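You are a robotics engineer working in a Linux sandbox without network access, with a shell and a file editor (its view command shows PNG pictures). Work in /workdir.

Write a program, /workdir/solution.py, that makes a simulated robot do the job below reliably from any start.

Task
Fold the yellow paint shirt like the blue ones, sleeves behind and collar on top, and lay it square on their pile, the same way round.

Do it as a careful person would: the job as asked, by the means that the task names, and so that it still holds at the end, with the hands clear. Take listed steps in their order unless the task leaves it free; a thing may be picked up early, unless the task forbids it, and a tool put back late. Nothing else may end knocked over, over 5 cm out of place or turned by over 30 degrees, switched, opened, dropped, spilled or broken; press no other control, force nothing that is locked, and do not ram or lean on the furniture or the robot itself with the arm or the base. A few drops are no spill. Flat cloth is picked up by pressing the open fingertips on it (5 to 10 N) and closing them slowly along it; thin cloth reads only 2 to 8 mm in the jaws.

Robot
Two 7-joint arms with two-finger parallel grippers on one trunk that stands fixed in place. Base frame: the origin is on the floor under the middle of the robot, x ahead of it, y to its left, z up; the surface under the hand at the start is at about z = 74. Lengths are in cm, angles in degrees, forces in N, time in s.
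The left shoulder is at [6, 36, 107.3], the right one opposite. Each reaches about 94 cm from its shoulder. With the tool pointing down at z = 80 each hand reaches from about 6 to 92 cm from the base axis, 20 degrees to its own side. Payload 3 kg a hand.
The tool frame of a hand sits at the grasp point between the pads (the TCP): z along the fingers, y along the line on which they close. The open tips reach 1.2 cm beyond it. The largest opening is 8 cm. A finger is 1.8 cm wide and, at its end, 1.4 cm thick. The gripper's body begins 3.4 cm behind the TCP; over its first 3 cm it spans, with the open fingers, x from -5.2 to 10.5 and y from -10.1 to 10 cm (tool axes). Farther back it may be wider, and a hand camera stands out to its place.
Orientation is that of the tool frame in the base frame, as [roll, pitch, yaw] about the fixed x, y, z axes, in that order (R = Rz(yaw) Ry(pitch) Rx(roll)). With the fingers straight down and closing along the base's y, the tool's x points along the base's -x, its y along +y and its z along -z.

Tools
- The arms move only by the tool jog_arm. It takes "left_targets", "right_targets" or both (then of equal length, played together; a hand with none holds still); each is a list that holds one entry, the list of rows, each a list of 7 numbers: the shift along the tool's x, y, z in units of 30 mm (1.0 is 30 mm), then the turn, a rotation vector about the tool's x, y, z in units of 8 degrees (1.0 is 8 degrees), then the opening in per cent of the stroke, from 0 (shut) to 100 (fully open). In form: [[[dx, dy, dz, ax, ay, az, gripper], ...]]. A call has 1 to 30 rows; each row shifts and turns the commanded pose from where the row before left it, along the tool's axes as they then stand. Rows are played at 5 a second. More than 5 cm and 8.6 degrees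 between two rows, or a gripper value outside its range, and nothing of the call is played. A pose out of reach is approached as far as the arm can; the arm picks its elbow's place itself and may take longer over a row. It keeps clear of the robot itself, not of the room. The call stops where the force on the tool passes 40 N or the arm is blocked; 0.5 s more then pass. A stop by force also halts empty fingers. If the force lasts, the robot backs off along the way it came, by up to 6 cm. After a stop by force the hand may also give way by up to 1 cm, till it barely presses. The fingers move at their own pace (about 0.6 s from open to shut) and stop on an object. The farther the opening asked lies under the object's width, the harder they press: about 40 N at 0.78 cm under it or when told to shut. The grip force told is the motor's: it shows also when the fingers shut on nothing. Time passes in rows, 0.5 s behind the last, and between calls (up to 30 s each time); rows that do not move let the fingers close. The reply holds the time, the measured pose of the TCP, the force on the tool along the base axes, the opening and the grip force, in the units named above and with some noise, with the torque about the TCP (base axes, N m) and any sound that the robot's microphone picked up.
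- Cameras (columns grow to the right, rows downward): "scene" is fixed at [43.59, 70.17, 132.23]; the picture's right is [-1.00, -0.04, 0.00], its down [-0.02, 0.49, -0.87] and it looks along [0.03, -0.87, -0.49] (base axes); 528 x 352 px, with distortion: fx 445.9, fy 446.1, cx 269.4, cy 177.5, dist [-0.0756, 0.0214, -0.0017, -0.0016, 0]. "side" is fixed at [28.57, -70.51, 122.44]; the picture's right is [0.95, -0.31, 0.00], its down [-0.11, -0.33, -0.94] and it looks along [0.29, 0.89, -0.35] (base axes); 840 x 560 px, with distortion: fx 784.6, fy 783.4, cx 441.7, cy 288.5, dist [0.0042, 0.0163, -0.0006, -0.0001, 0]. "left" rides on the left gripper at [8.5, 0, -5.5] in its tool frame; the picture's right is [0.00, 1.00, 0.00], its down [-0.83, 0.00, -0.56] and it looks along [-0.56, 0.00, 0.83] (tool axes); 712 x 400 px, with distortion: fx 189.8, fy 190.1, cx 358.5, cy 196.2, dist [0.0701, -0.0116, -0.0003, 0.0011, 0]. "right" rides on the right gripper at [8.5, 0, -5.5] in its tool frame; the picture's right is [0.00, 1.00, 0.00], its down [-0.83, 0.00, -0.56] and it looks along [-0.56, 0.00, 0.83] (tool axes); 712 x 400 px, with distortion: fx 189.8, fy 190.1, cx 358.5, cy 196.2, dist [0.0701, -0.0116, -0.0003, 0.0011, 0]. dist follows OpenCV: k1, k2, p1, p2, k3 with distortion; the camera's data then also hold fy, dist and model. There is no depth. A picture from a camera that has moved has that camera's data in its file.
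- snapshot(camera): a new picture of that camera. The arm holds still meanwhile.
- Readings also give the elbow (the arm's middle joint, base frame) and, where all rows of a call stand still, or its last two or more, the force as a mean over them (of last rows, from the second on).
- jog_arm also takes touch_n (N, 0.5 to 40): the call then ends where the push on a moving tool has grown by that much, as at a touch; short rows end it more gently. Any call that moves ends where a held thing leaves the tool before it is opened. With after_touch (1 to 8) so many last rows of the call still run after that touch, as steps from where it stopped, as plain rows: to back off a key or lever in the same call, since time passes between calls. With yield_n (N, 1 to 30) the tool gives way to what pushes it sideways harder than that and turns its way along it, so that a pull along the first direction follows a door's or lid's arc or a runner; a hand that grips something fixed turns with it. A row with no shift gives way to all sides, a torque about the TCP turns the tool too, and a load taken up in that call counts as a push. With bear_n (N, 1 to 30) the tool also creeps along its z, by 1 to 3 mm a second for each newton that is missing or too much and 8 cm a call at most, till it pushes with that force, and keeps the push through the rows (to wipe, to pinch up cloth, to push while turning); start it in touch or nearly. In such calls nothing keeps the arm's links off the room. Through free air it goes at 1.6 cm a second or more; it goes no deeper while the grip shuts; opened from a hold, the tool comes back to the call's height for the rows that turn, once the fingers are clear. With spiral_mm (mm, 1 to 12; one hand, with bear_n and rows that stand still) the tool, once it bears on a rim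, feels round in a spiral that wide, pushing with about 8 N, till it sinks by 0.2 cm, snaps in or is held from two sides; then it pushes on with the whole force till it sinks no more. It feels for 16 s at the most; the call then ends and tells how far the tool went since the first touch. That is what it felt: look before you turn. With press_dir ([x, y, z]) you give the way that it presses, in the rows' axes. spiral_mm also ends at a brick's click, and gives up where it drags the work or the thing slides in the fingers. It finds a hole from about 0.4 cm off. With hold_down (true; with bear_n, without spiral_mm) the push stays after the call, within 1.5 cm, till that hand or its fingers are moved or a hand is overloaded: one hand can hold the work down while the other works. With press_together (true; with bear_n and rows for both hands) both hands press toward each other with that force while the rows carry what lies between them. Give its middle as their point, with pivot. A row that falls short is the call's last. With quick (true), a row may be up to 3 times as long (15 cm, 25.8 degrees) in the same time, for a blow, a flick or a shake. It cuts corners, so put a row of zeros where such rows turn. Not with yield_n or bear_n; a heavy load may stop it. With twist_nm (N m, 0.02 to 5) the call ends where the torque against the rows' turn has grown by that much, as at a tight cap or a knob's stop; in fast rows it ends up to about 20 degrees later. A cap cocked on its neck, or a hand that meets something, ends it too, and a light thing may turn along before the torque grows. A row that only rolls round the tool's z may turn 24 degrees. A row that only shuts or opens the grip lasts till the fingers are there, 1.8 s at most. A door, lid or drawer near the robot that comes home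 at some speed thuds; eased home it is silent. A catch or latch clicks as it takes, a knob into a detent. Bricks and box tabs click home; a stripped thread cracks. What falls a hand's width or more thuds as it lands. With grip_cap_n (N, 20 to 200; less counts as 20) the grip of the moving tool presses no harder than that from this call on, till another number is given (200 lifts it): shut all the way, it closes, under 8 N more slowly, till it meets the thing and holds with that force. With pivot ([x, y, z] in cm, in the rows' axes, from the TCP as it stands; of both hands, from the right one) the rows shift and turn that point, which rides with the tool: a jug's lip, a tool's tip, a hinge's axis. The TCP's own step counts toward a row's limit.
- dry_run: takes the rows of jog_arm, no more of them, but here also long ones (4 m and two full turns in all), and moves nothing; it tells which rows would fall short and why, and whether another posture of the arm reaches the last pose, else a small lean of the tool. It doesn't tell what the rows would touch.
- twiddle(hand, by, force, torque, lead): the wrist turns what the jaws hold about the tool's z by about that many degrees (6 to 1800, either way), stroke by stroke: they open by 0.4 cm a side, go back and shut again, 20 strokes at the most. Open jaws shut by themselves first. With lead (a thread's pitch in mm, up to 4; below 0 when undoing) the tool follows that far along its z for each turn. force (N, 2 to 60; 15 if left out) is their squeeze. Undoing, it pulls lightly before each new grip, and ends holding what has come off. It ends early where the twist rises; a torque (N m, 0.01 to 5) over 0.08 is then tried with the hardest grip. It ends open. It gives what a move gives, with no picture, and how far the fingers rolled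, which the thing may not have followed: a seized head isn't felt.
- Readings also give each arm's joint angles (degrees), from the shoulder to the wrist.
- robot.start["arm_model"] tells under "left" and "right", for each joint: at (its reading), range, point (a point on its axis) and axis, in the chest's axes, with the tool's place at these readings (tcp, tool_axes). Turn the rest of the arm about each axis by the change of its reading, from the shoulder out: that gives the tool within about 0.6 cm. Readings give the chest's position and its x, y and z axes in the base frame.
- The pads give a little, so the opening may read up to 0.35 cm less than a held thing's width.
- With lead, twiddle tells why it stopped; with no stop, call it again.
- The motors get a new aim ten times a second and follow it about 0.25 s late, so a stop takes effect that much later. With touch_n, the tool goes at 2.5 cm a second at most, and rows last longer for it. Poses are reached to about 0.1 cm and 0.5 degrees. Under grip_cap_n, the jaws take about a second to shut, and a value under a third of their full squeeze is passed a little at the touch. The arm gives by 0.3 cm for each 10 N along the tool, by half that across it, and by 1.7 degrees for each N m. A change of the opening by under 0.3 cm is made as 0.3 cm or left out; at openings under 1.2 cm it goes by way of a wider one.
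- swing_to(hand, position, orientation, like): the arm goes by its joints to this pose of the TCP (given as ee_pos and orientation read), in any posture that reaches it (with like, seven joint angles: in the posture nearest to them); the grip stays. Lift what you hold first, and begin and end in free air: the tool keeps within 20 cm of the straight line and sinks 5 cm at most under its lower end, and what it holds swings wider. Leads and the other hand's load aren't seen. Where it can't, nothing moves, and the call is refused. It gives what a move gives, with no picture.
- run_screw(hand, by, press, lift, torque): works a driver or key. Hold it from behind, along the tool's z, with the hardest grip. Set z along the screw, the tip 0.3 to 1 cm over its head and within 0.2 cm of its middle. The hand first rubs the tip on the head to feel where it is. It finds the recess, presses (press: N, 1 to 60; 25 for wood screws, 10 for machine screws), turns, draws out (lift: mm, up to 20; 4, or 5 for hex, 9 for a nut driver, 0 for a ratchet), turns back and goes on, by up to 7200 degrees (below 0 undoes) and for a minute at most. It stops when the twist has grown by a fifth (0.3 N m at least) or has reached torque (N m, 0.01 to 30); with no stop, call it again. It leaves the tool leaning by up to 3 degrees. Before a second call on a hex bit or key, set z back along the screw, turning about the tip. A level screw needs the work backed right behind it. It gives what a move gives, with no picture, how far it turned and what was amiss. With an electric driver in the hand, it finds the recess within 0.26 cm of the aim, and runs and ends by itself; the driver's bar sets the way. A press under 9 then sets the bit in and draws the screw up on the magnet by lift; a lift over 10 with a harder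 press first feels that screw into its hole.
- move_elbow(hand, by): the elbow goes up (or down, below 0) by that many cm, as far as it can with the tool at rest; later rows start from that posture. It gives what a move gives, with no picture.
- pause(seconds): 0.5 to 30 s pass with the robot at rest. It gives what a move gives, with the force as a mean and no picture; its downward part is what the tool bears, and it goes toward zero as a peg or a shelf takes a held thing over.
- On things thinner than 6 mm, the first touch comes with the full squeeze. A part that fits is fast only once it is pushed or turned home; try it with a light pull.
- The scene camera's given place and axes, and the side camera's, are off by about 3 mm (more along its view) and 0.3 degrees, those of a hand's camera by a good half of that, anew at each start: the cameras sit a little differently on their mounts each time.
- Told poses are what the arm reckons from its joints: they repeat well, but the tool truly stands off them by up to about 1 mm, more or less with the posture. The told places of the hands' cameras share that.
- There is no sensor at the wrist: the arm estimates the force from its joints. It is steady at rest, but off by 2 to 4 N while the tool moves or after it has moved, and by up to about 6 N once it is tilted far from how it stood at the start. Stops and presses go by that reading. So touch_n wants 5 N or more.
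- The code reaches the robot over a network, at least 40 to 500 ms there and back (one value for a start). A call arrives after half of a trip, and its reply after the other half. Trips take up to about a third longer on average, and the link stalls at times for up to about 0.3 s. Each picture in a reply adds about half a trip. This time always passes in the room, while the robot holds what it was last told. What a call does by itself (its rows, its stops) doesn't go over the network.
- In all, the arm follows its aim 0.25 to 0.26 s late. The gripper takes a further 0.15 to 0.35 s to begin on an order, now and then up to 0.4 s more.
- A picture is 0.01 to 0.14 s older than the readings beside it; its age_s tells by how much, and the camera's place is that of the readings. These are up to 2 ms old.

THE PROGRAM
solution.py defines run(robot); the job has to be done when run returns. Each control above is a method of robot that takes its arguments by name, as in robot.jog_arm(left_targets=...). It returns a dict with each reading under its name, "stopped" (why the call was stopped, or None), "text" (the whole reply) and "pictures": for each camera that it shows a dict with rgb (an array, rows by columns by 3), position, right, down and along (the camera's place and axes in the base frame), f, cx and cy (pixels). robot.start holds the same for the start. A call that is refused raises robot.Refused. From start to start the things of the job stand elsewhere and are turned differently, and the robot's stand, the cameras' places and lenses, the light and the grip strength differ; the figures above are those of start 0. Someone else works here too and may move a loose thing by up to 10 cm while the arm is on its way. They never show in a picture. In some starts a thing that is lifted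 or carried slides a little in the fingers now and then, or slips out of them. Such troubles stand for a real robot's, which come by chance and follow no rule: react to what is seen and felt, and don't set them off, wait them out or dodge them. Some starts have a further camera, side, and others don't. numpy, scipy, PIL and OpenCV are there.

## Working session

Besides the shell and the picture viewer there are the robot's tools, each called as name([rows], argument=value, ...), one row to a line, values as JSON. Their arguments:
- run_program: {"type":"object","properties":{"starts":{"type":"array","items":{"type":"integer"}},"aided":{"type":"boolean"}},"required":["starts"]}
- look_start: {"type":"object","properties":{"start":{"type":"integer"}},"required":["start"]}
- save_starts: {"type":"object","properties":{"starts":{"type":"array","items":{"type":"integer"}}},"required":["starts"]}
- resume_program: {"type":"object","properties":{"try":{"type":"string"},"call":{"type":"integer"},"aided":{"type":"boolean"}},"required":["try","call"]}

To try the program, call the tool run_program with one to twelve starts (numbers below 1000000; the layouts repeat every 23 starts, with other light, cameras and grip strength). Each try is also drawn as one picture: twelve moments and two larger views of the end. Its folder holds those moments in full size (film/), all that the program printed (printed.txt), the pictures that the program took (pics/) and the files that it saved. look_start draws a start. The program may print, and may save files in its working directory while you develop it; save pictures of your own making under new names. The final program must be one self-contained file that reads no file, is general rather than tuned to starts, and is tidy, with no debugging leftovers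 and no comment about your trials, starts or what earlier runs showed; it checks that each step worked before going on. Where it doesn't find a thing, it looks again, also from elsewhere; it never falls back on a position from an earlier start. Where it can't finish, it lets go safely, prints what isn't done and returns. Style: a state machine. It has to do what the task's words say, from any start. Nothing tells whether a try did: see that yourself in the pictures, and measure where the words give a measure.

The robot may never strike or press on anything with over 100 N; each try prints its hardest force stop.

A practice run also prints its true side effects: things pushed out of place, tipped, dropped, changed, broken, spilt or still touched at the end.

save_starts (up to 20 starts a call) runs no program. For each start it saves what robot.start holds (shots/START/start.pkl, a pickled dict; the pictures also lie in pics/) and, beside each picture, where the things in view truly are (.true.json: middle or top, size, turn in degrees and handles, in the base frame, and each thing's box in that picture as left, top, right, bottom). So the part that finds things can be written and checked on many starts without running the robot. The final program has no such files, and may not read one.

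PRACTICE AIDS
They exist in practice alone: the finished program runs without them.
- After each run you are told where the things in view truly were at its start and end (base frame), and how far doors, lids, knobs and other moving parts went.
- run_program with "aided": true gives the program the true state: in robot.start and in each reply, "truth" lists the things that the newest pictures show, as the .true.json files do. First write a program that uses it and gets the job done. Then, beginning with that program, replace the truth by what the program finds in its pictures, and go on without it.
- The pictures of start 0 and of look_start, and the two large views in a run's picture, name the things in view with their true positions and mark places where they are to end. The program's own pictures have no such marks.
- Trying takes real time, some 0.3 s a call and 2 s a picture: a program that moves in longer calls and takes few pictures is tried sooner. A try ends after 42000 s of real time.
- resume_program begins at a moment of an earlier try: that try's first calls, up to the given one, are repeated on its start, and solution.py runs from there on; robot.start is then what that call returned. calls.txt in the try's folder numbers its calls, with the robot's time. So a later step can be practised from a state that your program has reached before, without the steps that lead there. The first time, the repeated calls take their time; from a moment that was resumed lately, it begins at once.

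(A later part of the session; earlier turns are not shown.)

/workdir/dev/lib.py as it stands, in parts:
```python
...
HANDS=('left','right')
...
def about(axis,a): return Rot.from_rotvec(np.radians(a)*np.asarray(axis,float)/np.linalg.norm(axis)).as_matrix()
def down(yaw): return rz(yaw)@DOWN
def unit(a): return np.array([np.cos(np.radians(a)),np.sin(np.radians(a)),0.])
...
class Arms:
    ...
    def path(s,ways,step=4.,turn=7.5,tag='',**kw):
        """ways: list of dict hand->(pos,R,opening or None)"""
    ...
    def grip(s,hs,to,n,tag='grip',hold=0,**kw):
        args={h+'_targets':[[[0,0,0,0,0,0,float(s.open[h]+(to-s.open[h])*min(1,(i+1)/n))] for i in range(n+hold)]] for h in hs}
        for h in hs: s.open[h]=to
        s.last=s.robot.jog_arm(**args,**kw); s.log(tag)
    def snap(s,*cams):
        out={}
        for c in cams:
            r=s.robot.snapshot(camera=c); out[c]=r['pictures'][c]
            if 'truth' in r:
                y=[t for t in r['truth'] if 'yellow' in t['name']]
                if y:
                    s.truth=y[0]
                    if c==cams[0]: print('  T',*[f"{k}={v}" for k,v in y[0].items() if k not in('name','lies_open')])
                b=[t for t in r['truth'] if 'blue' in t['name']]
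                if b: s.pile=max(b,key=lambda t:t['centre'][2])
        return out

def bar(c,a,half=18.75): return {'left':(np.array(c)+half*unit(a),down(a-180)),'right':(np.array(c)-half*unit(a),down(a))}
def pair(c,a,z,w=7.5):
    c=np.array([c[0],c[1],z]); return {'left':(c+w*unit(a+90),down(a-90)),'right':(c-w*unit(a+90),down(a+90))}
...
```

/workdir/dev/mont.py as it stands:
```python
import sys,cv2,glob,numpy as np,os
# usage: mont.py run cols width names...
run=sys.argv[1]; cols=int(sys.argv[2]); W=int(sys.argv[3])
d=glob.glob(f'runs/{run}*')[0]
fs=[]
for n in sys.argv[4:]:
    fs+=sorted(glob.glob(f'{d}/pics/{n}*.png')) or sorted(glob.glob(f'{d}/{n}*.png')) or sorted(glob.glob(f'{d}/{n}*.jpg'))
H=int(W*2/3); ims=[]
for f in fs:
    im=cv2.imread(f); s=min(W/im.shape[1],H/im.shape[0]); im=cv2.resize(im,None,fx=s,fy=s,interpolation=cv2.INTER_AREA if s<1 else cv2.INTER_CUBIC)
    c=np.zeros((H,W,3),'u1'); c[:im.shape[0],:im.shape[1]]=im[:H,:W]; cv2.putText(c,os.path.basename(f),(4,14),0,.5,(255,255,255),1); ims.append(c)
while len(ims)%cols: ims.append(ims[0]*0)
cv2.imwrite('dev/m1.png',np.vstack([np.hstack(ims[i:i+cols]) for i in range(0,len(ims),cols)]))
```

View /workdir/dev/m1.png

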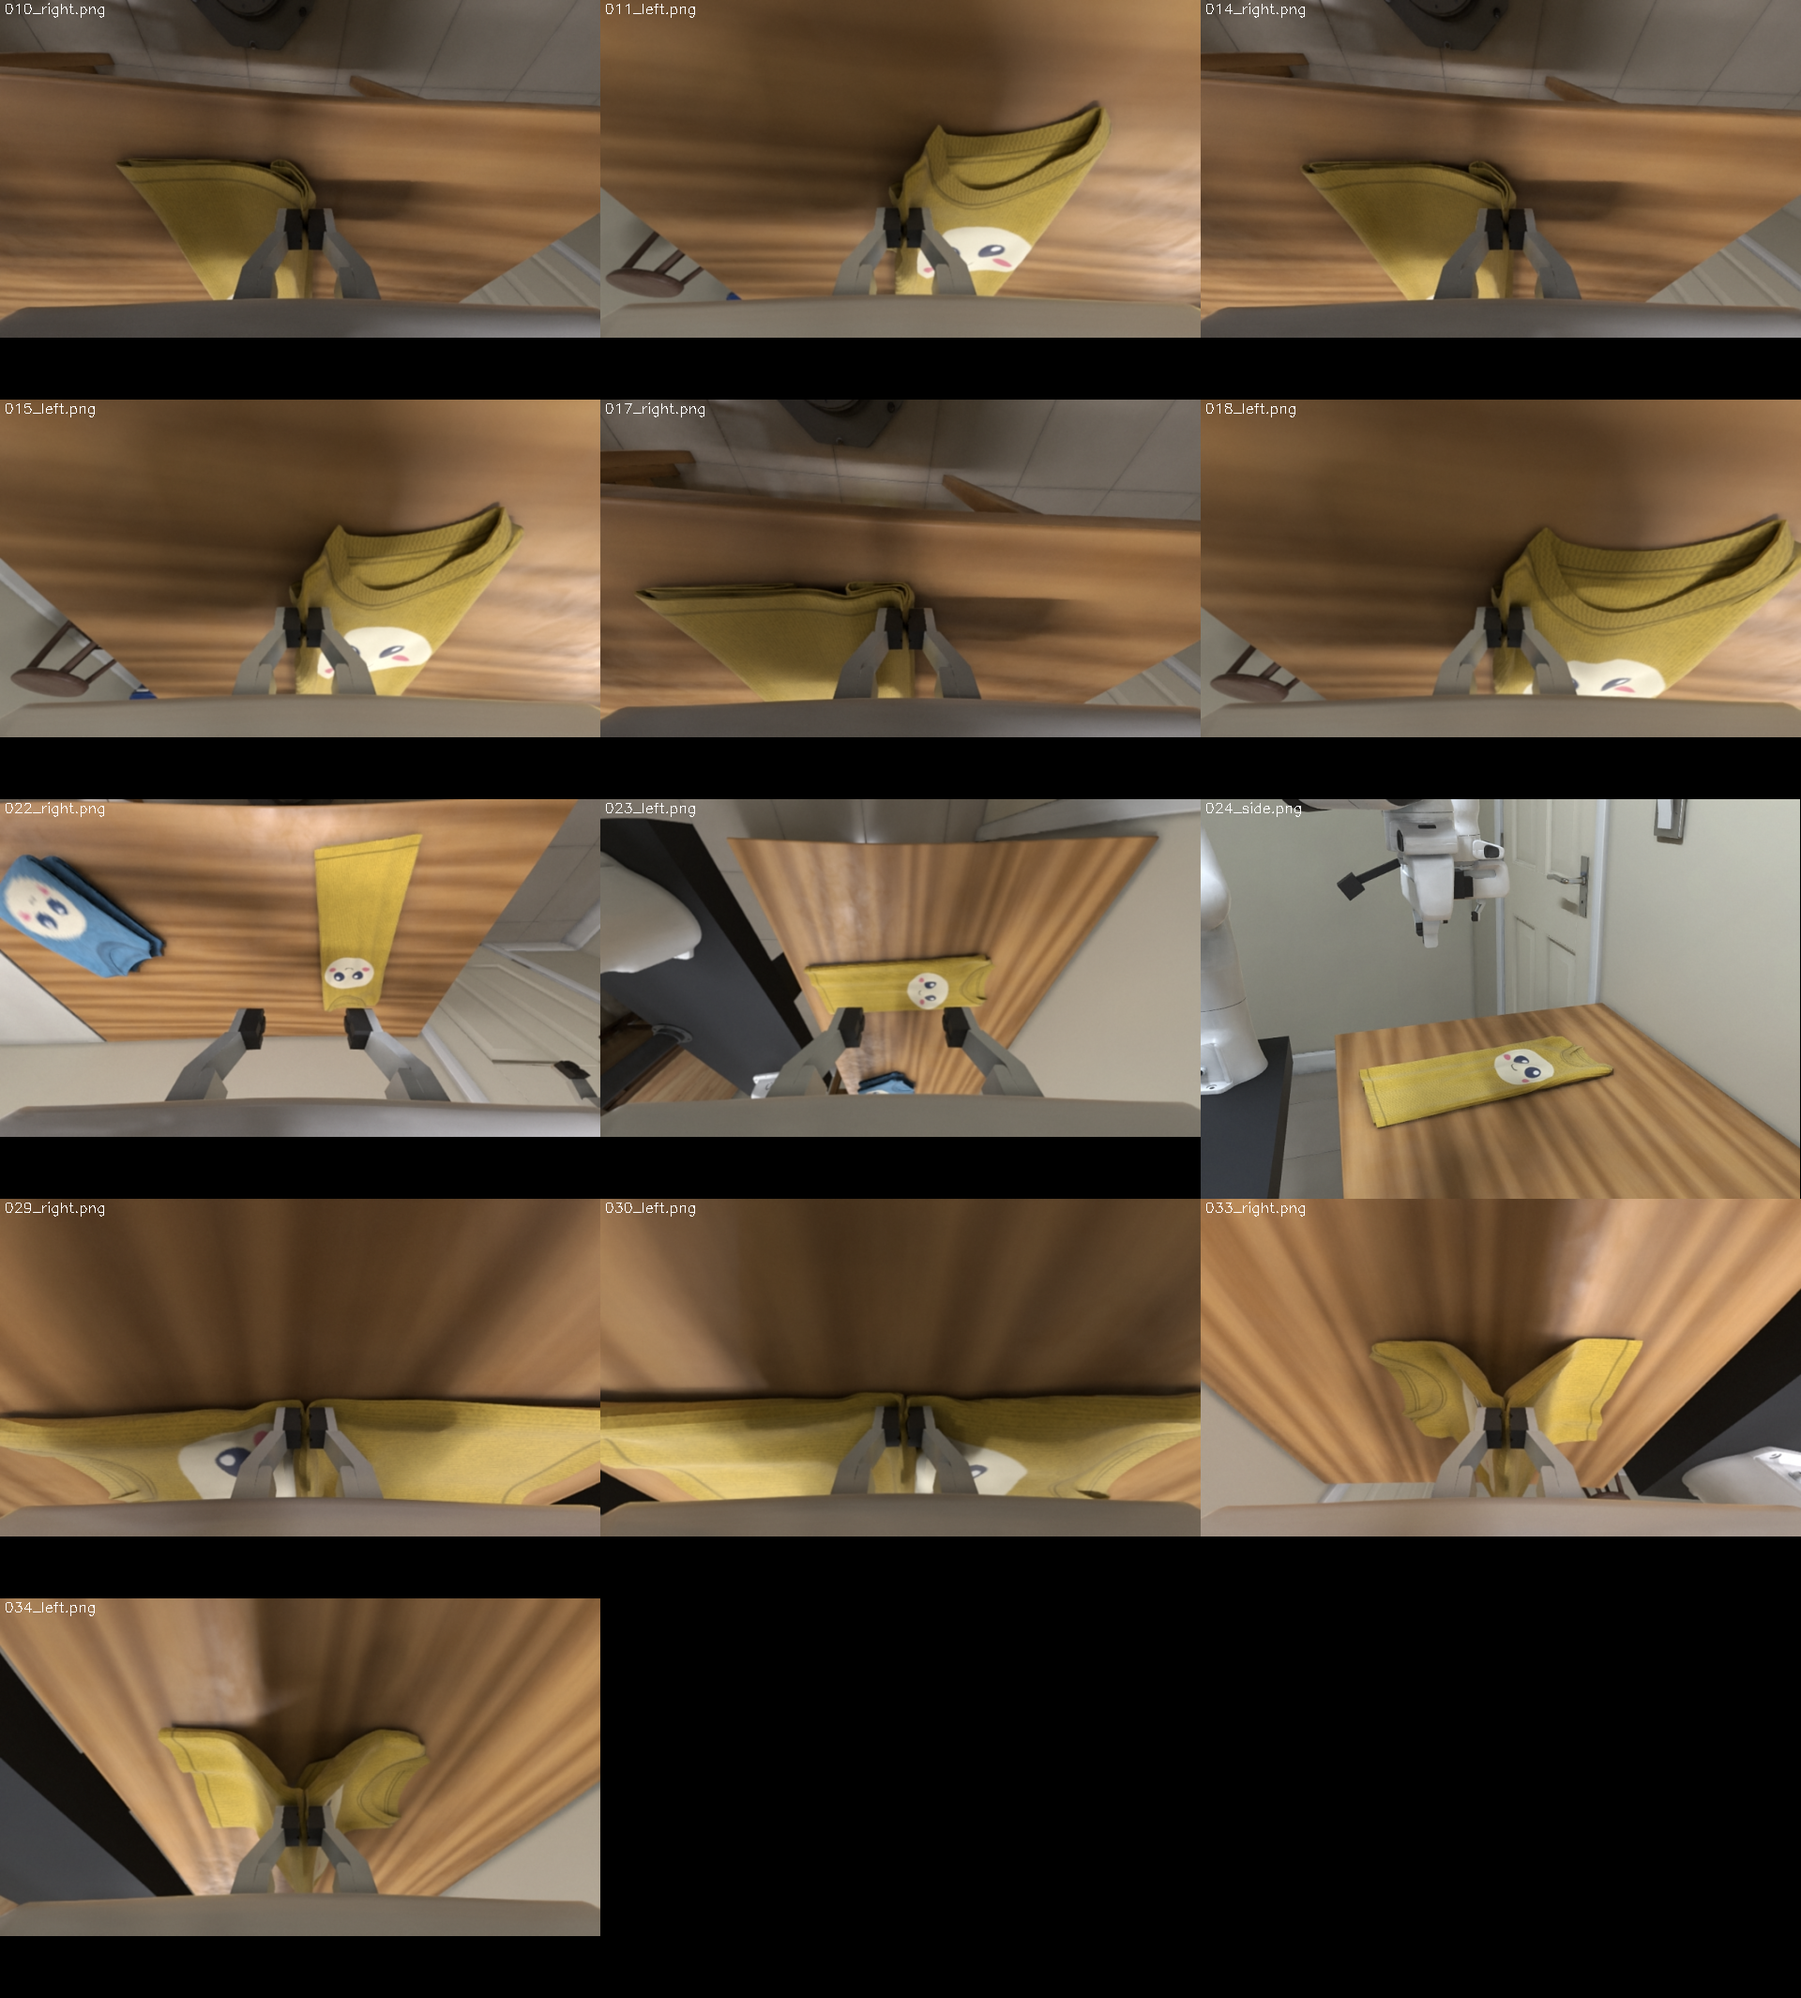

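```bash
cd /workdir; cat > dev/e5.py <<'E'
def run(robot):
    A=Arms(robot)
    y=[t for t in robot.start['truth'] if 'yellow' in t['name']][0]
    pile=max([t for t in robot.start['truth'] if 'blue' in t['name']],key=lambda t:t['centre'][2])
    oc=np.array(y['own_corners']); hem=(oc[0]+oc[1])/2; d=np.array(y['neck'])-hem; hem[2]=0
    th=np.degrees(np.arctan2(d[1],d[0]))
    c=hem+20.75*unit(th)+9.8*unit(th+90)
    A.path([{'left':([58,25,98],down(-90),50),'right':([42,-10,98],down(th),50)},bar(c+83*Z,th),bar(c+76.1*Z,th)],step=4.8,turn=8.4,tag='above')
    A.grip(HANDS,50,4,tag='bear',bear_n=7)
    A.grip(HANDS,0,3,hold=0,tag='close',bear_n=7)
    a=3; o=np.array([49.5,27,0.]); d=unit(a-90)
    def at(s,z): return bar(o+s*d+z*Z,a)
    A.path([bar(c+80*Z,th),bar(c+4*unit(th-90)+100*Z,th),at(3,111),at(0,111)],step=3,tag='hang')
    A.path([at(2,109.5),at(8,106),at(32,82),at(38,77.5)],step=2.2,tag='lay')
    A.snap('right','left')
    A.path([at(35,79.5),at(5,79.5)],step=2.2,tag='roll')
    A.snap('right','left')
    A.path([at(2.5,79.5)],step=1.5,tag='roll')
    A.snap('right','left')
    A.path([at(1,76.6)],step=1.5,tag='roll')
    A.grip(HANDS,30,1,hold=1)
    A.path([at(0,82),{'left':([52,34,108],down(-90),65),'right':([42,5,110],down(0),65)}],tag='view')
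    A.snap('right','left')
    oc=np.array(A.truth['own_corners']); c=np.array(A.truth['corners']); ctr=c.mean(0); u=unit(a)
    m=ctr+u*((oc[:2].mean(0)-ctr)@u+21.7); m[2]=0
    A.path([pair(m,a,95,12),pair(m,a,82),pair(m,a,76.5)],step=4.8,turn=8.4,tag='above')
    A.grip(HANDS,65,4,tag='bear',bear_n=8)
    A.grip(HANDS,0,4,hold=0,tag='close',bear_n=8)
    A.path([pair(m,a,86)],step=2,tag='lift')
    A.snap('right','left')
    if min(A.last[h+'_finger_gap'] for h in HANDS)<.42: return
    if not A.path([pair(m,a,100),pair([64,0],0,100)],step=2.5,turn=6,tag='hang'): return
    A.snap('scene','right','left')
    A.path([pair([62,0],0,98),pair([57,0],0,94.5),pair([44,0],0,81),pair([39,0],0,77.3)],step=2,tag='lay')
    A.snap('right','left')
    A.grip(HANDS,35,1,hold=1)
    A.path([pair([38,0],0,84),{'left':([40,30,100],down(-45),56),'right':([46,-14,100],down(90),56)}],tag='view')
    A.snap('right','left','side','scene')
    c=np.array(A.truth['corners']); near=c[np.argsort(c[:,0])[:2]].mean(0); near[2]=0
    g=near+2.2*unit(0)
    A.path([{'right':(g+83*Z,down(90))},{'right':(g+77.5*Z,down(90))}],tag='above')
    A.grip(['right'],56,6,tag='bear',bear_n=8)
    A.snap('right')
    A.grip(['right'],0,4,hold=0,tag='close',bear_n=8)
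    A.snap('right')
    A.path([{'right':(g+80*Z,down(90))},{'right':(g+8*unit(0)+92*Z,down(90))}],step=2,tag='lift')
    A.snap('left','side')
    A.path([{'right':(g+14*unit(0)+104*Z,down(90))}],step=2,tag='lift')
    A.snap('left','side','scene')
    pc=np.array([*pile['centre'][:2],0]); pa=pile['yaw']+90; u=unit(pa)
    def on(s,z): return {'right':(pc+s*u+z*Z,down(90+pa))}
    A.path([on(13,104)],step=2.5,tag='carry')
    A.path([on(12,101),on(7,97),on(-5,85),on(-9.8,81.3)],step=2,tag='lay')
    A.snap('right','scene')
    A.grip(['right'],40,1,hold=1)
    A.path([on(-10.5,88),{'right':(pc-8*u+100*Z,down(pa),100)}],tag='view')
    A.snap('right','scene')
E
cat dev/lib.py dev/e5.py > solution.py
```

```text
(no output)
```

run_program(starts=[0], aided=true)

```text
start 0: the program ran to its end; ended at 94 s after 57 calls; force stops 0; side effects: none; picture: runs/007_start0/film.png
truly, at the start (base frame, cm): yellow paint shirt middle [57.9, 4.1, 74.2], its own corners (two of the hem, then the upper outer ends) [[35.9, 22.3, 74.2], [33.7, -11.0, 74.2], [67.6, -21.9, 74.3], [71.1, 28.5, 74.3]], the middle of its top edge [78.1, 2.7, 74.2], 100% lying open; folded blue paint shirt middle [45.4, -40.8, 77.1], turned -59.0 degrees; folded blue paint shirt middle [45.9, -40.3, 75.0], turned -61.0 degrees
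truly, at the end (base frame, cm): yellow paint shirt middle [42.5, -42.3, 80.0], its own corners (two of the hem, then the upper outer ends) [[48.8, -34.0, 78.7], [50.7, -39.2, 79.1], [45.0, -40.5, 79.8], [47.1, -42.5, 81.4]], the middle of its top edge [50.5, -36.5, 79.7], 25% lying open; folded blue paint shirt middle [45.4, -40.8, 77.1], turned -59.0 degrees; folded blue paint shirt middle [45.9, -40.3, 75.0], turned -61.0 degrees
7.6 own_corners=[[56.1, 8.8, 74.4], [55.7, -6.4, 74.5], [49.5, -1.5, 74.7], [51.2, -2.3, 76.1]] neck=[57.6, -0.1, 74.2]
above 70.6  | l [40.0, 29.9, 100.1] y134.8 Fz-0.4 g4.58 | r [39.6, -0.2, 77.4] y-89.9 Fz-0.5 g4.55
bear 72.4  | l [40.0, 29.9, 100.1] y134.8 Fz-0.3 g4.58 | r [39.7, -0.2, 75.9] y-90.1 Fz9.5 g4.44
  T centre=[46.3, -0.1, 75.2] corners=[[37.0, 8.7, 76.6], [38.1, -10.1, 74.7], [56.8, -10.2, 75.2], [56.2, 10.2, 75.4]] top_z=77.6 own_corners=[[56.1, 8.8, 74.4], [55.7, -6.4, 74.5], [49.5, -1.5, 74.7], [51.1, -2.4, 76.1]] neck=[57.6, -0.1, 74.2]
close 74.8  | l [40.0, 29.9, 100.1] y134.8 Fz-0.4 g4.58 | r [39.8, -0.1, 75.9] y-90.3 Fz9.2 g0.64
  T centre=[45.1, 0.0, 75.2] corners=[[36.5, 8.8, 75.9], [36.8, -9.3, 75.2], [55.7, -9.6, 75.4], [54.7, 10.2, 75.5]] top_z=78.0 own_corners=[[54.7, 8.8, 74.5], [54.6, -5.9, 74.5], [48.0, -1.3, 74.7], [49.5, -2.2, 76.2]] neck=[55.9, 0.0, 74.2]
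lift 77.7  | l [40.0, 29.9, 100.1] y134.8 Fz-0.9 g4.58 | r [47.4, -0.3, 91.6] y-89.8 Fz-0.8 g0.64
  T centre=[48.1, -0.3, 84.0] corners=[[41.5, -6.9, 88.9], [54.0, -9.2, 75.4], [53.3, 8.3, 76.1], [42.0, 6.2, 87.9]] top_z=92.5 own_corners=[[51.6, 5.0, 74.2], [50.8, -3.9, 74.3], [47.5, -0.8, 80.9], [50.4, -2.4, 80.5]] neck=[53.5, -1.0, 74.5]
lift 80.1  | l [40.0, 29.9, 100.1] y134.8 Fz-0.3 g4.58 | r [53.6, -0.3, 104.0] y-89.8 Fz-2.1 g0.64
  T centre=[54.1, -0.4, 96.1] corners=[[49.1, 6.9, 99.8], [48.1, -7.3, 101.0], [60.2, -8.0, 87.2], [59.6, 5.5, 88.7]] top_z=104.8 own_corners=[[55.6, 3.0, 85.6], [54.8, -2.9, 86.0], [51.8, -0.7, 93.2], [55.5, -2.1, 92.6]] neck=[56.8, -0.2, 86.1]
carry 84.1  | l [40.0, 29.9, 100.1] y134.8 Fz-0.6 g4.58 | r [56.4, -34.1, 104.0] y-59.5 Fz-2.2 g0.61
lay 88.5  | l [40.0, 29.9, 100.1] y134.8 Fz0.0 g4.58 | r [37.0, -45.8, 81.3] y-58.8 Fz-0.4 g0.61
  T centre=[42.3, -42.4, 80.0] corners=[[31.3, -40.0, 78.9], [41.0, -54.0, 78.6], [55.5, -43.8, 78.4], [47.0, -30.7, 80.7]] top_z=82.8 own_corners=[[48.5, -34.2, 78.7], [50.2, -39.2, 79.3], [44.9, -40.6, 79.9], [46.7, -42.8, 81.4]] neck=[50.4, -36.8, 80.4]
grip 90.2  | l [40.0, 29.9, 100.1] y134.8 Fz0.1 g4.58 | r [37.0, -45.8, 81.3] y-58.9 Fz-1.0 g3.22
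view 93.6  | l [40.0, 29.9, 100.1] y134.8 Fz-0.5 g4.58 | r [38.6, -44.9, 99.9] y-148.8 Fz-0.2 g8.0
  T centre=[42.5, -42.3, 80.0] corners=[[31.3, -39.9, 78.9], [41.0, -54.0, 78.5], [56.2, -43.2, 78.9], [47.1, -30.4, 79.6]] top_z=82.9 own_corners=[[48.8, -34.0, 78.7], [50.7, -39.2, 79.1], [45.0, -40.5, 79.8], [47.1, -42.5, 81.4]] neck=[50.5, -36.5, 79.7]
```

```bash
cd /workdir; head -32 runs/007_start0/printed.txt;  cat runs/007_start0/calls.txt | sed 's/ s / /;s/jog_arm/j/;s/snapshot/s/' | tr '\n' ';'; rm -f runs/007_start0/pics/000*; python3 dev/mont.py 007 5 400 0
```

```text
above 5.8  | l [74.9, 12.8, 76.1] y-4.0 Fz-0.5 g4.0 | r [37.4, 15.2, 76.0] y176.2 Fz-0.8 g4.0
bear 7.2  | l [74.9, 12.7, 75.5] y-4.0 Fz7.6 g4.0 | r [37.4, 15.4, 75.5] y176.2 Fz8.0 g4.0
close 14.0  | l [74.9, 12.7, 75.5] y-4.1 Fz6.1 g0.52 | r [37.4, 15.4, 75.5] y176.3 Fz7.0 g0.46
hang 18.3  | l [68.3, 27.7, 110.8] y3.3 Fz-0.8 g0.49 | r [30.8, 25.9, 110.7] y-177.0 Fz-0.1 g0.46
lay 24.1  | l [70.4, -9.8, 77.4] y3.1 Fz0.3 g0.49 | r [32.8, -11.9, 77.5] y-177.0 Fz-0.8 g0.46
  T centre=[53.6, -0.3, 74.6] corners=[[29.8, 11.3, 74.2], [31.0, -12.3, 76.3], [74.2, -9.9, 75.0], [63.8, 21.8, 74.2]] top_z=77.5 own_corners=[[30.9, -7.7, 75.8], [29.8, 11.3, 74.2], [63.8, 21.8, 74.2], [65.2, 3.5, 74.8]] neck=[73.8, -2.7, 74.2]
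roll 28.2  | l [68.5, 22.9, 79.4] y3.0 Fz0.2 g0.49 | r [31.1, 21.0, 79.4] y-177.1 Fz-1.3 g0.46
  T centre=[52.8, 15.5, 75.2] corners=[[29.3, 21.2, 77.8], [30.5, 5.3, 75.3], [72.7, 7.9, 74.2], [73.9, 21.2, 76.6]] top_z=79.5 own_corners=[[29.4, 19.1, 74.2], [30.2, 12.8, 74.2], [63.3, 22.8, 74.1], [64.6, 11.3, 74.7]] neck=[72.6, 16.5, 74.4]
roll 29.6  | l [68.5, 25.5, 79.5] y3.0 Fz0.0 g0.49 | r [30.9, 23.5, 79.5] y-177.1 Fz-2.2 g0.46
  T centre=[52.7, 17.5, 75.2] corners=[[29.1, 23.7, 78.0], [30.4, 6.9, 75.4], [72.2, 9.4, 74.3], [73.9, 23.7, 76.7]] top_z=79.6 own_corners=[[29.3, 21.9, 74.2], [30.1, 13.0, 74.1], [63.2, 23.4, 74.1], [64.5, 14.0, 74.6]] neck=[72.6, 19.1, 74.4]
roll 31.1  | l [68.3, 27.1, 76.6] y3.0 Fz1.1 g0.49 | r [30.8, 25.1, 76.6] y-177.1 Fz-0.1 g0.46
grip 32.5  | l [68.3, 27.1, 76.6] y3.0 Fz1.0 g2.41 | r [30.8, 25.1, 76.6] y-177.1 Fz-0.3 g2.35
view 36.6  | l [52.0, 34.0, 108.0] y89.9 Fz-0.2 g5.31 | r [42.2, 5.0, 110.0] y-179.6 Fz-1.2 g5.16
  T centre=[52.7, 18.1, 74.6] corners=[[29.3, 26.3, 74.4], [30.4, 7.2, 74.6], [72.2, 9.7, 74.4], [70.2, 28.7, 74.8]] top_z=76.3 own_corners=[[29.5, 22.0, 74.2], [30.2, 13.0, 74.1], [63.2, 23.5, 74.1], [64.5, 14.3, 74.6]] neck=[72.5, 19.6, 74.2]
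above 41.6  | l [51.1, 25.6, 76.5] y92.7 Fz0.5 g5.19 | r [51.9, 10.5, 76.4] y-87.1 Fz-1.2 g5.16
bear 43.0  | l [51.0, 25.5, 75.8] y92.7 Fz2.5 g5.19 | r [51.9, 10.6, 75.7] y-87.0 Fz8.1 g5.16
close 51.4  | l [51.1, 25.6, 75.7] y93.2 Fz7.8 g0.7 | r [52.0, 10.7, 75.6] y-87.0 Fz10.0 g0.67
lift 53.2  | l [51.1, 25.5, 85.7] y92.6 Fz-1.4 g0.67 | r [51.9, 10.4, 85.5] y-87.0 Fz-0.9 g0.67
  T centre=[51.6, 17.9, 78.0] corners=[[36.7, 27.7, 74.5], [38.1, 6.6, 74.7], [64.9, 9.3, 74.5], [63.1, 28.1, 74.5]] top_z=86.6 own_corners=[[37.0, 23.2, 74.2], [37.7, 12.4, 74.2], [54.5, 22.1, 74.1], [56.9, 13.8, 75.1]] neck=[65.1, 19.0, 74.2]
hang 58.0  | l [64.2, 7.6, 99.9] y90.5 Fz-0.5 g0.67 | r [64.0, -7.5, 100.0] y-90.1 Fz-0.7 g0.67
  T centre=[63.9, -0.1, 90.3] corners=[[60.4, 10.3, 79.6], [60.8, -10.0, 79.6], [66.7, -10.1, 80.8], [66.6, 9.9, 83.5]] top_z=100.9 own_corners=[[63.6, 8.3, 78.9], [62.8, -5.5, 79.0], [62.2, -1.5, 84.7], [66.0, -2.3, 86.3]] neck=[66.2, -0.1, 79.5]
lay 63.1  | l [39.1, 7.5, 77.2] y89.9 Fz0.5 g0.7 | r [39.0, -7.5, 77.2] y-90.2 Fz-0.8 g0.67
  T centre=[46.3, -0.1, 75.3] corners=[[38.8, 10.0, 75.7], [38.4, -10.1, 74.9], [56.7, -10.2, 75.2], [56.2, 10.3, 75.3]] top_z=78.2 own_corners=[[56.1, 8.8, 74.4], [55.7, -6.4, 74.5], [49.5, -1.5, 74.8], [51.1, -2.3, 76.1]] neck=[57.6, -0.1, 74.2]
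grip 64.8  | l [39.1, 7.5, 77.2] y89.9 Fz0.4 g2.78 | r [39.0, -7.5, 77.2] y-90.1 Fz-0.9 g2.75
view 67.8  | l [40.0, 29.9, 100.1] y134.8 Fz-0.4 g4.58 | r [46.0, -14.0, 100.2] y-89.8 Fz-0.6 g4.55
  T centre=[46.3, -0.1, 75.3] corners=[[37.3, 9.0, 76.6], [37.5, -9.5, 75.4], [56.8, -10.2, 75.2], [56.2, 10.3, 75.2]] top_z=77.6 own_corners=[[56.1, 8.8, 74.4], [55.7, -6.4, 74.5], [49.5, -1.5, 74.7], [51.2, -2.3, 76.1]] neck=[57.6, -0.1, 74.2]
above 70.6  | l [40.0, 29.9, 100.1] y134.8 Fz-0.4 g4.58 | r [39.6, -0.2, 77.4] y-89.9 Fz-0.5 g4.55
bear 72.4  | l [40.0, 29.9, 100.1] y134.8 Fz-0.3 g4.58 | r [39.7, -0.2, 75.9] y-90.1 Fz9.5 g4.44
  T centre=[46.3, -0.1, 75.2] corners=[[37.0, 8.7, 76.6], [38.1, -10.1, 74.7], [56.8, -10.2, 75.2], [56.2, 10.2, 75.4]] top_z=77.6 own_corners=[[56.1, 8.8, 74.4], [55.7, -6.4, 74.5], [49.5, -1.5, 74.7], [51.1, -2.4, 76.1]] neck=[57.6, -0.1, 74.2]
close 74.8  | l [40.0, 29.9, 100.1] y134.8 Fz-0.4 g4.58 | r [39.8, -0.1, 75.9] y-90.3 Fz9.2 g0.64
  T centre=[45.1, 0.0, 75.2] corners=[[36.5, 8.8, 75.9], [36.8, -9.3, 75.2], [55.7, -9.6, 75.4], [54.7, 10.2, 75.5]] top_z=78.0 own_corners=[[54.7, 8.8, 74.5], [54.6, -5.9, 74.5], [48.0, -1.3, 74.7], [49.5, -2.2, 76.2]] neck=[55.9, 0.0, 74.2]
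lift 77.7  | l [40.0, 29.9, 100.1] y134.8 Fz-0.9 g4.58 | r [47.4, -0.3, 91.6] y-89.8 Fz-0.8 g0.64
1 5.8 j;2 7.2 j;3 14.0 j;4 18.3 j;5 24.1 j;6 24.2 s;7 24.4 s;8 28.2 j;9 28.3 s;10 28.5 s;11 29.6 j;12 29.6 s;13 29.8 s;14 31.1 j;15 32.5 j;16 36.6 j;17 36.6 s;18 36.8 s;19 41.6 j;20 43.0 j;21 51.4 j;22 53.2 j;23 53.3 s;24 53.5 s;25 58.0 j;26 58.1 s;27 58.2 s;28 58.4 s;29 63.1 j;30 63.1 s;31 63.3 s;32 64.8 j;33 67.8 j;34 67.8 s;35 68.0 s;36 68.2 s;37 68.3 s;38 70.6 j;39 72.4 j;40 72.5 s;41 74.8 j;42 74.9 s;43 77.7 j;44 77.8 s;45 78.0 s;46 80.1 j;47 80.2 s;48 80.3 s;49 80.5 s;50 84.1 j;51 88.5 j;52 88.6 s;53 88.7 s;54 90.2 j;55 93.6 j;56 93.7 s;57 93.9 s;
```

View /workdir/dev/m1.png

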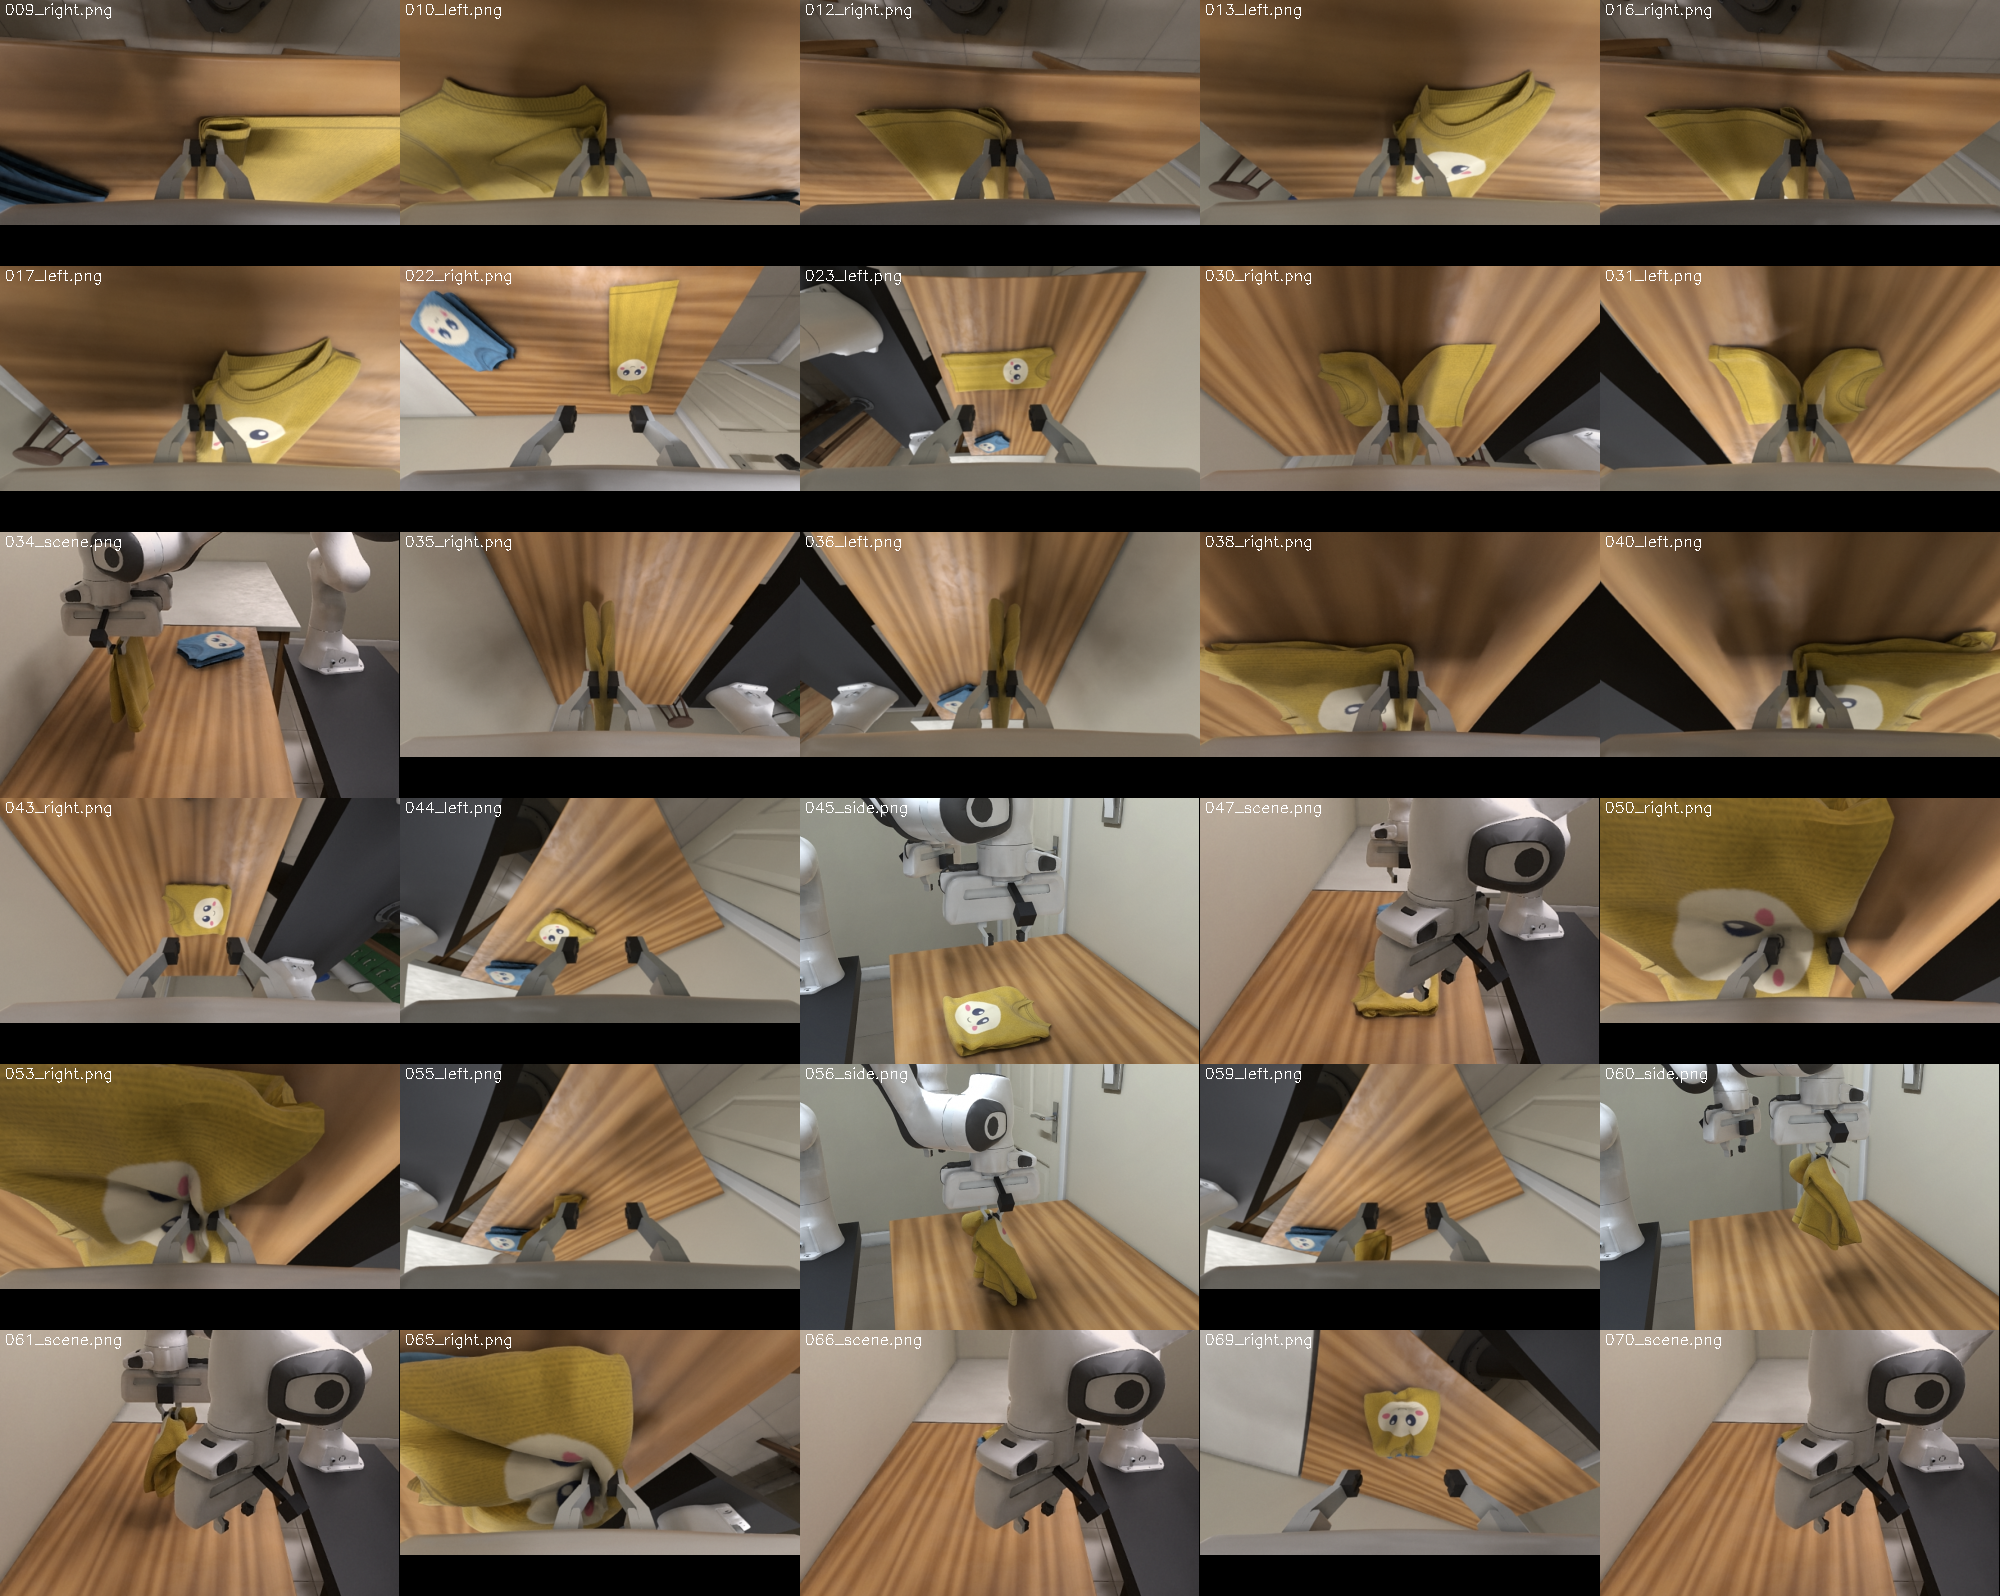

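```bash
cd /workdir; cat > dev/crops.py <<'E'
import sys,cv2,glob,numpy as np
# usage: crops.py run cols size name:cx:cy:half ...
d=glob.glob(f'runs/{sys.argv[1]}*')[0]; cols=int(sys.argv[2]); S=int(sys.argv[3]); ims=[]
for a in sys.argv[4:]:
    n,cx,cy,h=a.split(':'); f=(glob.glob(f'{d}/pics/{n}*.png') or glob.glob(f'{d}/{n}*.png'))[0]; h=int(h)
    c=cv2.resize(cv2.getRectSubPix(cv2.imread(f),(2*h,int(1.5*h)),(float(cx),float(cy))),(S,int(S*.75)),interpolation=cv2.INTER_CUBIC); cv2.putText(c,n,(4,14),0,.5,(255,255,255),1); ims.append(c)
while len(ims)%cols: ims.append(ims[0]*0)
cv2.imwrite('dev/m1.png',np.vstack([np.hstack(ims[i:i+cols]) for i in range(0,len(ims),cols)]))
E
python3 dev/crops.py 007 3 560 034:170:190:110 038:200:230:200 040:510:230:200 045:420:460:130 043:350:200:90 047:290:240:90 060:510:290:150 056:430:400:170 069:360:170:100
```

```text
(no output)
```

View /workdir/dev/m1.png

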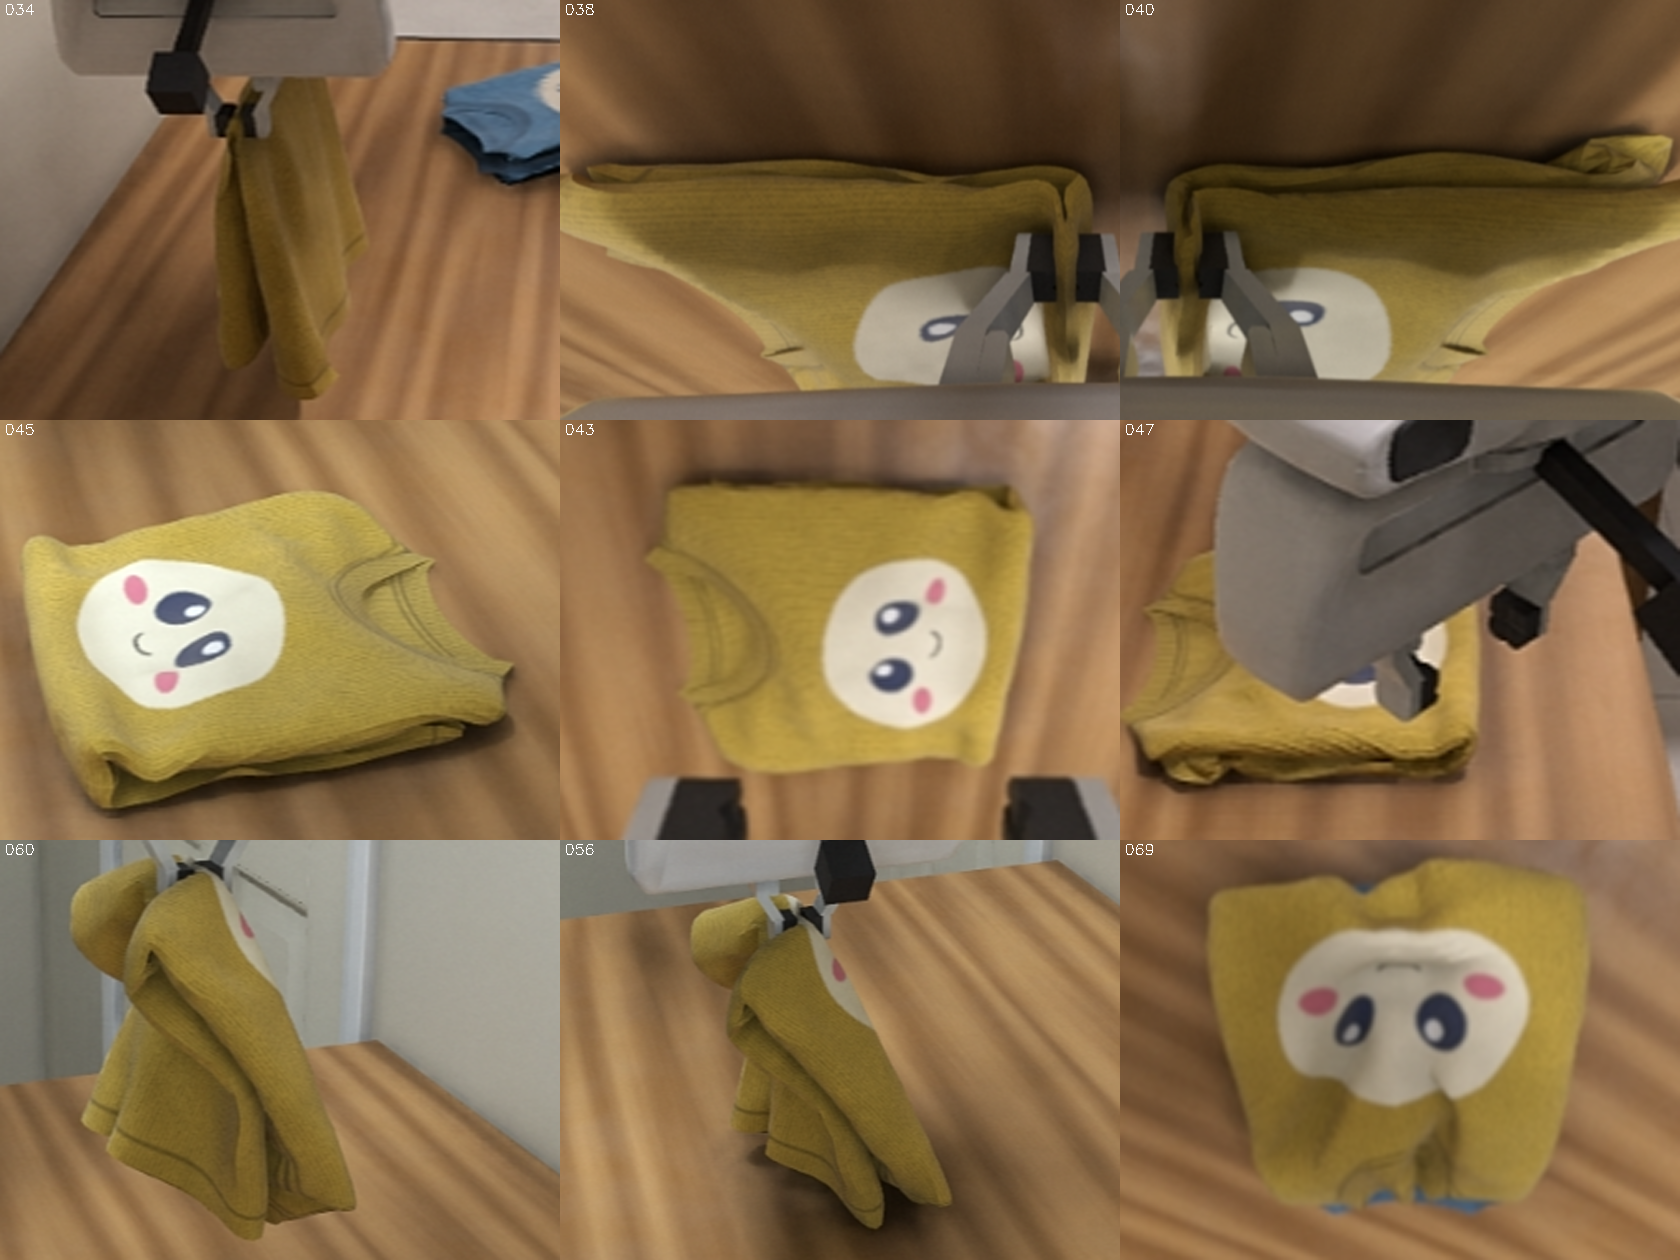

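```bash
cd /workdir; cat > dev/e6.py <<'E'
def run(robot):
    A=Arms(robot)
    g=np.array([38.2,-0.2,0])
    A.path([{'left':([30,38,100],down(-45)),'right':(g+83*Z,down(90),70)},{'left':([25,45,100],down(-45)),'right':(g+76.2*Z,down(90),70)}],tag='above')
    A.snap('right')
    A.grip(['right'],0,2,hold=0,tag='close')
    A.snap('right')
    A.path([{'right':(g+80*Z,down(90))},{'right':(g+8*unit(0)+92*Z,down(90))},{'right':(g+14*unit(0)+102*Z,down(90))}],step=2.5,tag='lift')
    A.snap('side','scene','right')
    def R(a,t): return about(unit(a+90),t)@down(90+a)   # t>0: fingers point towards -u
    A.path([{'right':(g+14*unit(0)+102*Z,R(0,35))}],tag='tilt')
    A.snap('side','scene','right')
    pc=np.array([45.4,-40.8,0]); pa=31; u=unit(pa)
    def on(s,z,t): return {'right':(pc+s*u+z*Z,R(pa,t))}
    A.path([on(16,102,35)],step=3,tag='carry')
    A.path([on(14,100,30),on(9,97,20),on(-2,87,0)],step=2,tag='lay')
    A.snap('right','scene')
    A.path([on(-7,82,-25),on(-9.6,80.3,-38)],step=1.5,tag='lay')
    A.snap('right','scene')
    A.grip(['right'],35,1,hold=1)
    A.path([on(-13,84,-38),{'right':(pc-8*u+100*Z,down(pa),100)}],tag='view')
    A.snap('right','scene')
E
cat dev/lib.py dev/e6.py > solution.py
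```

```text
(no output)
```

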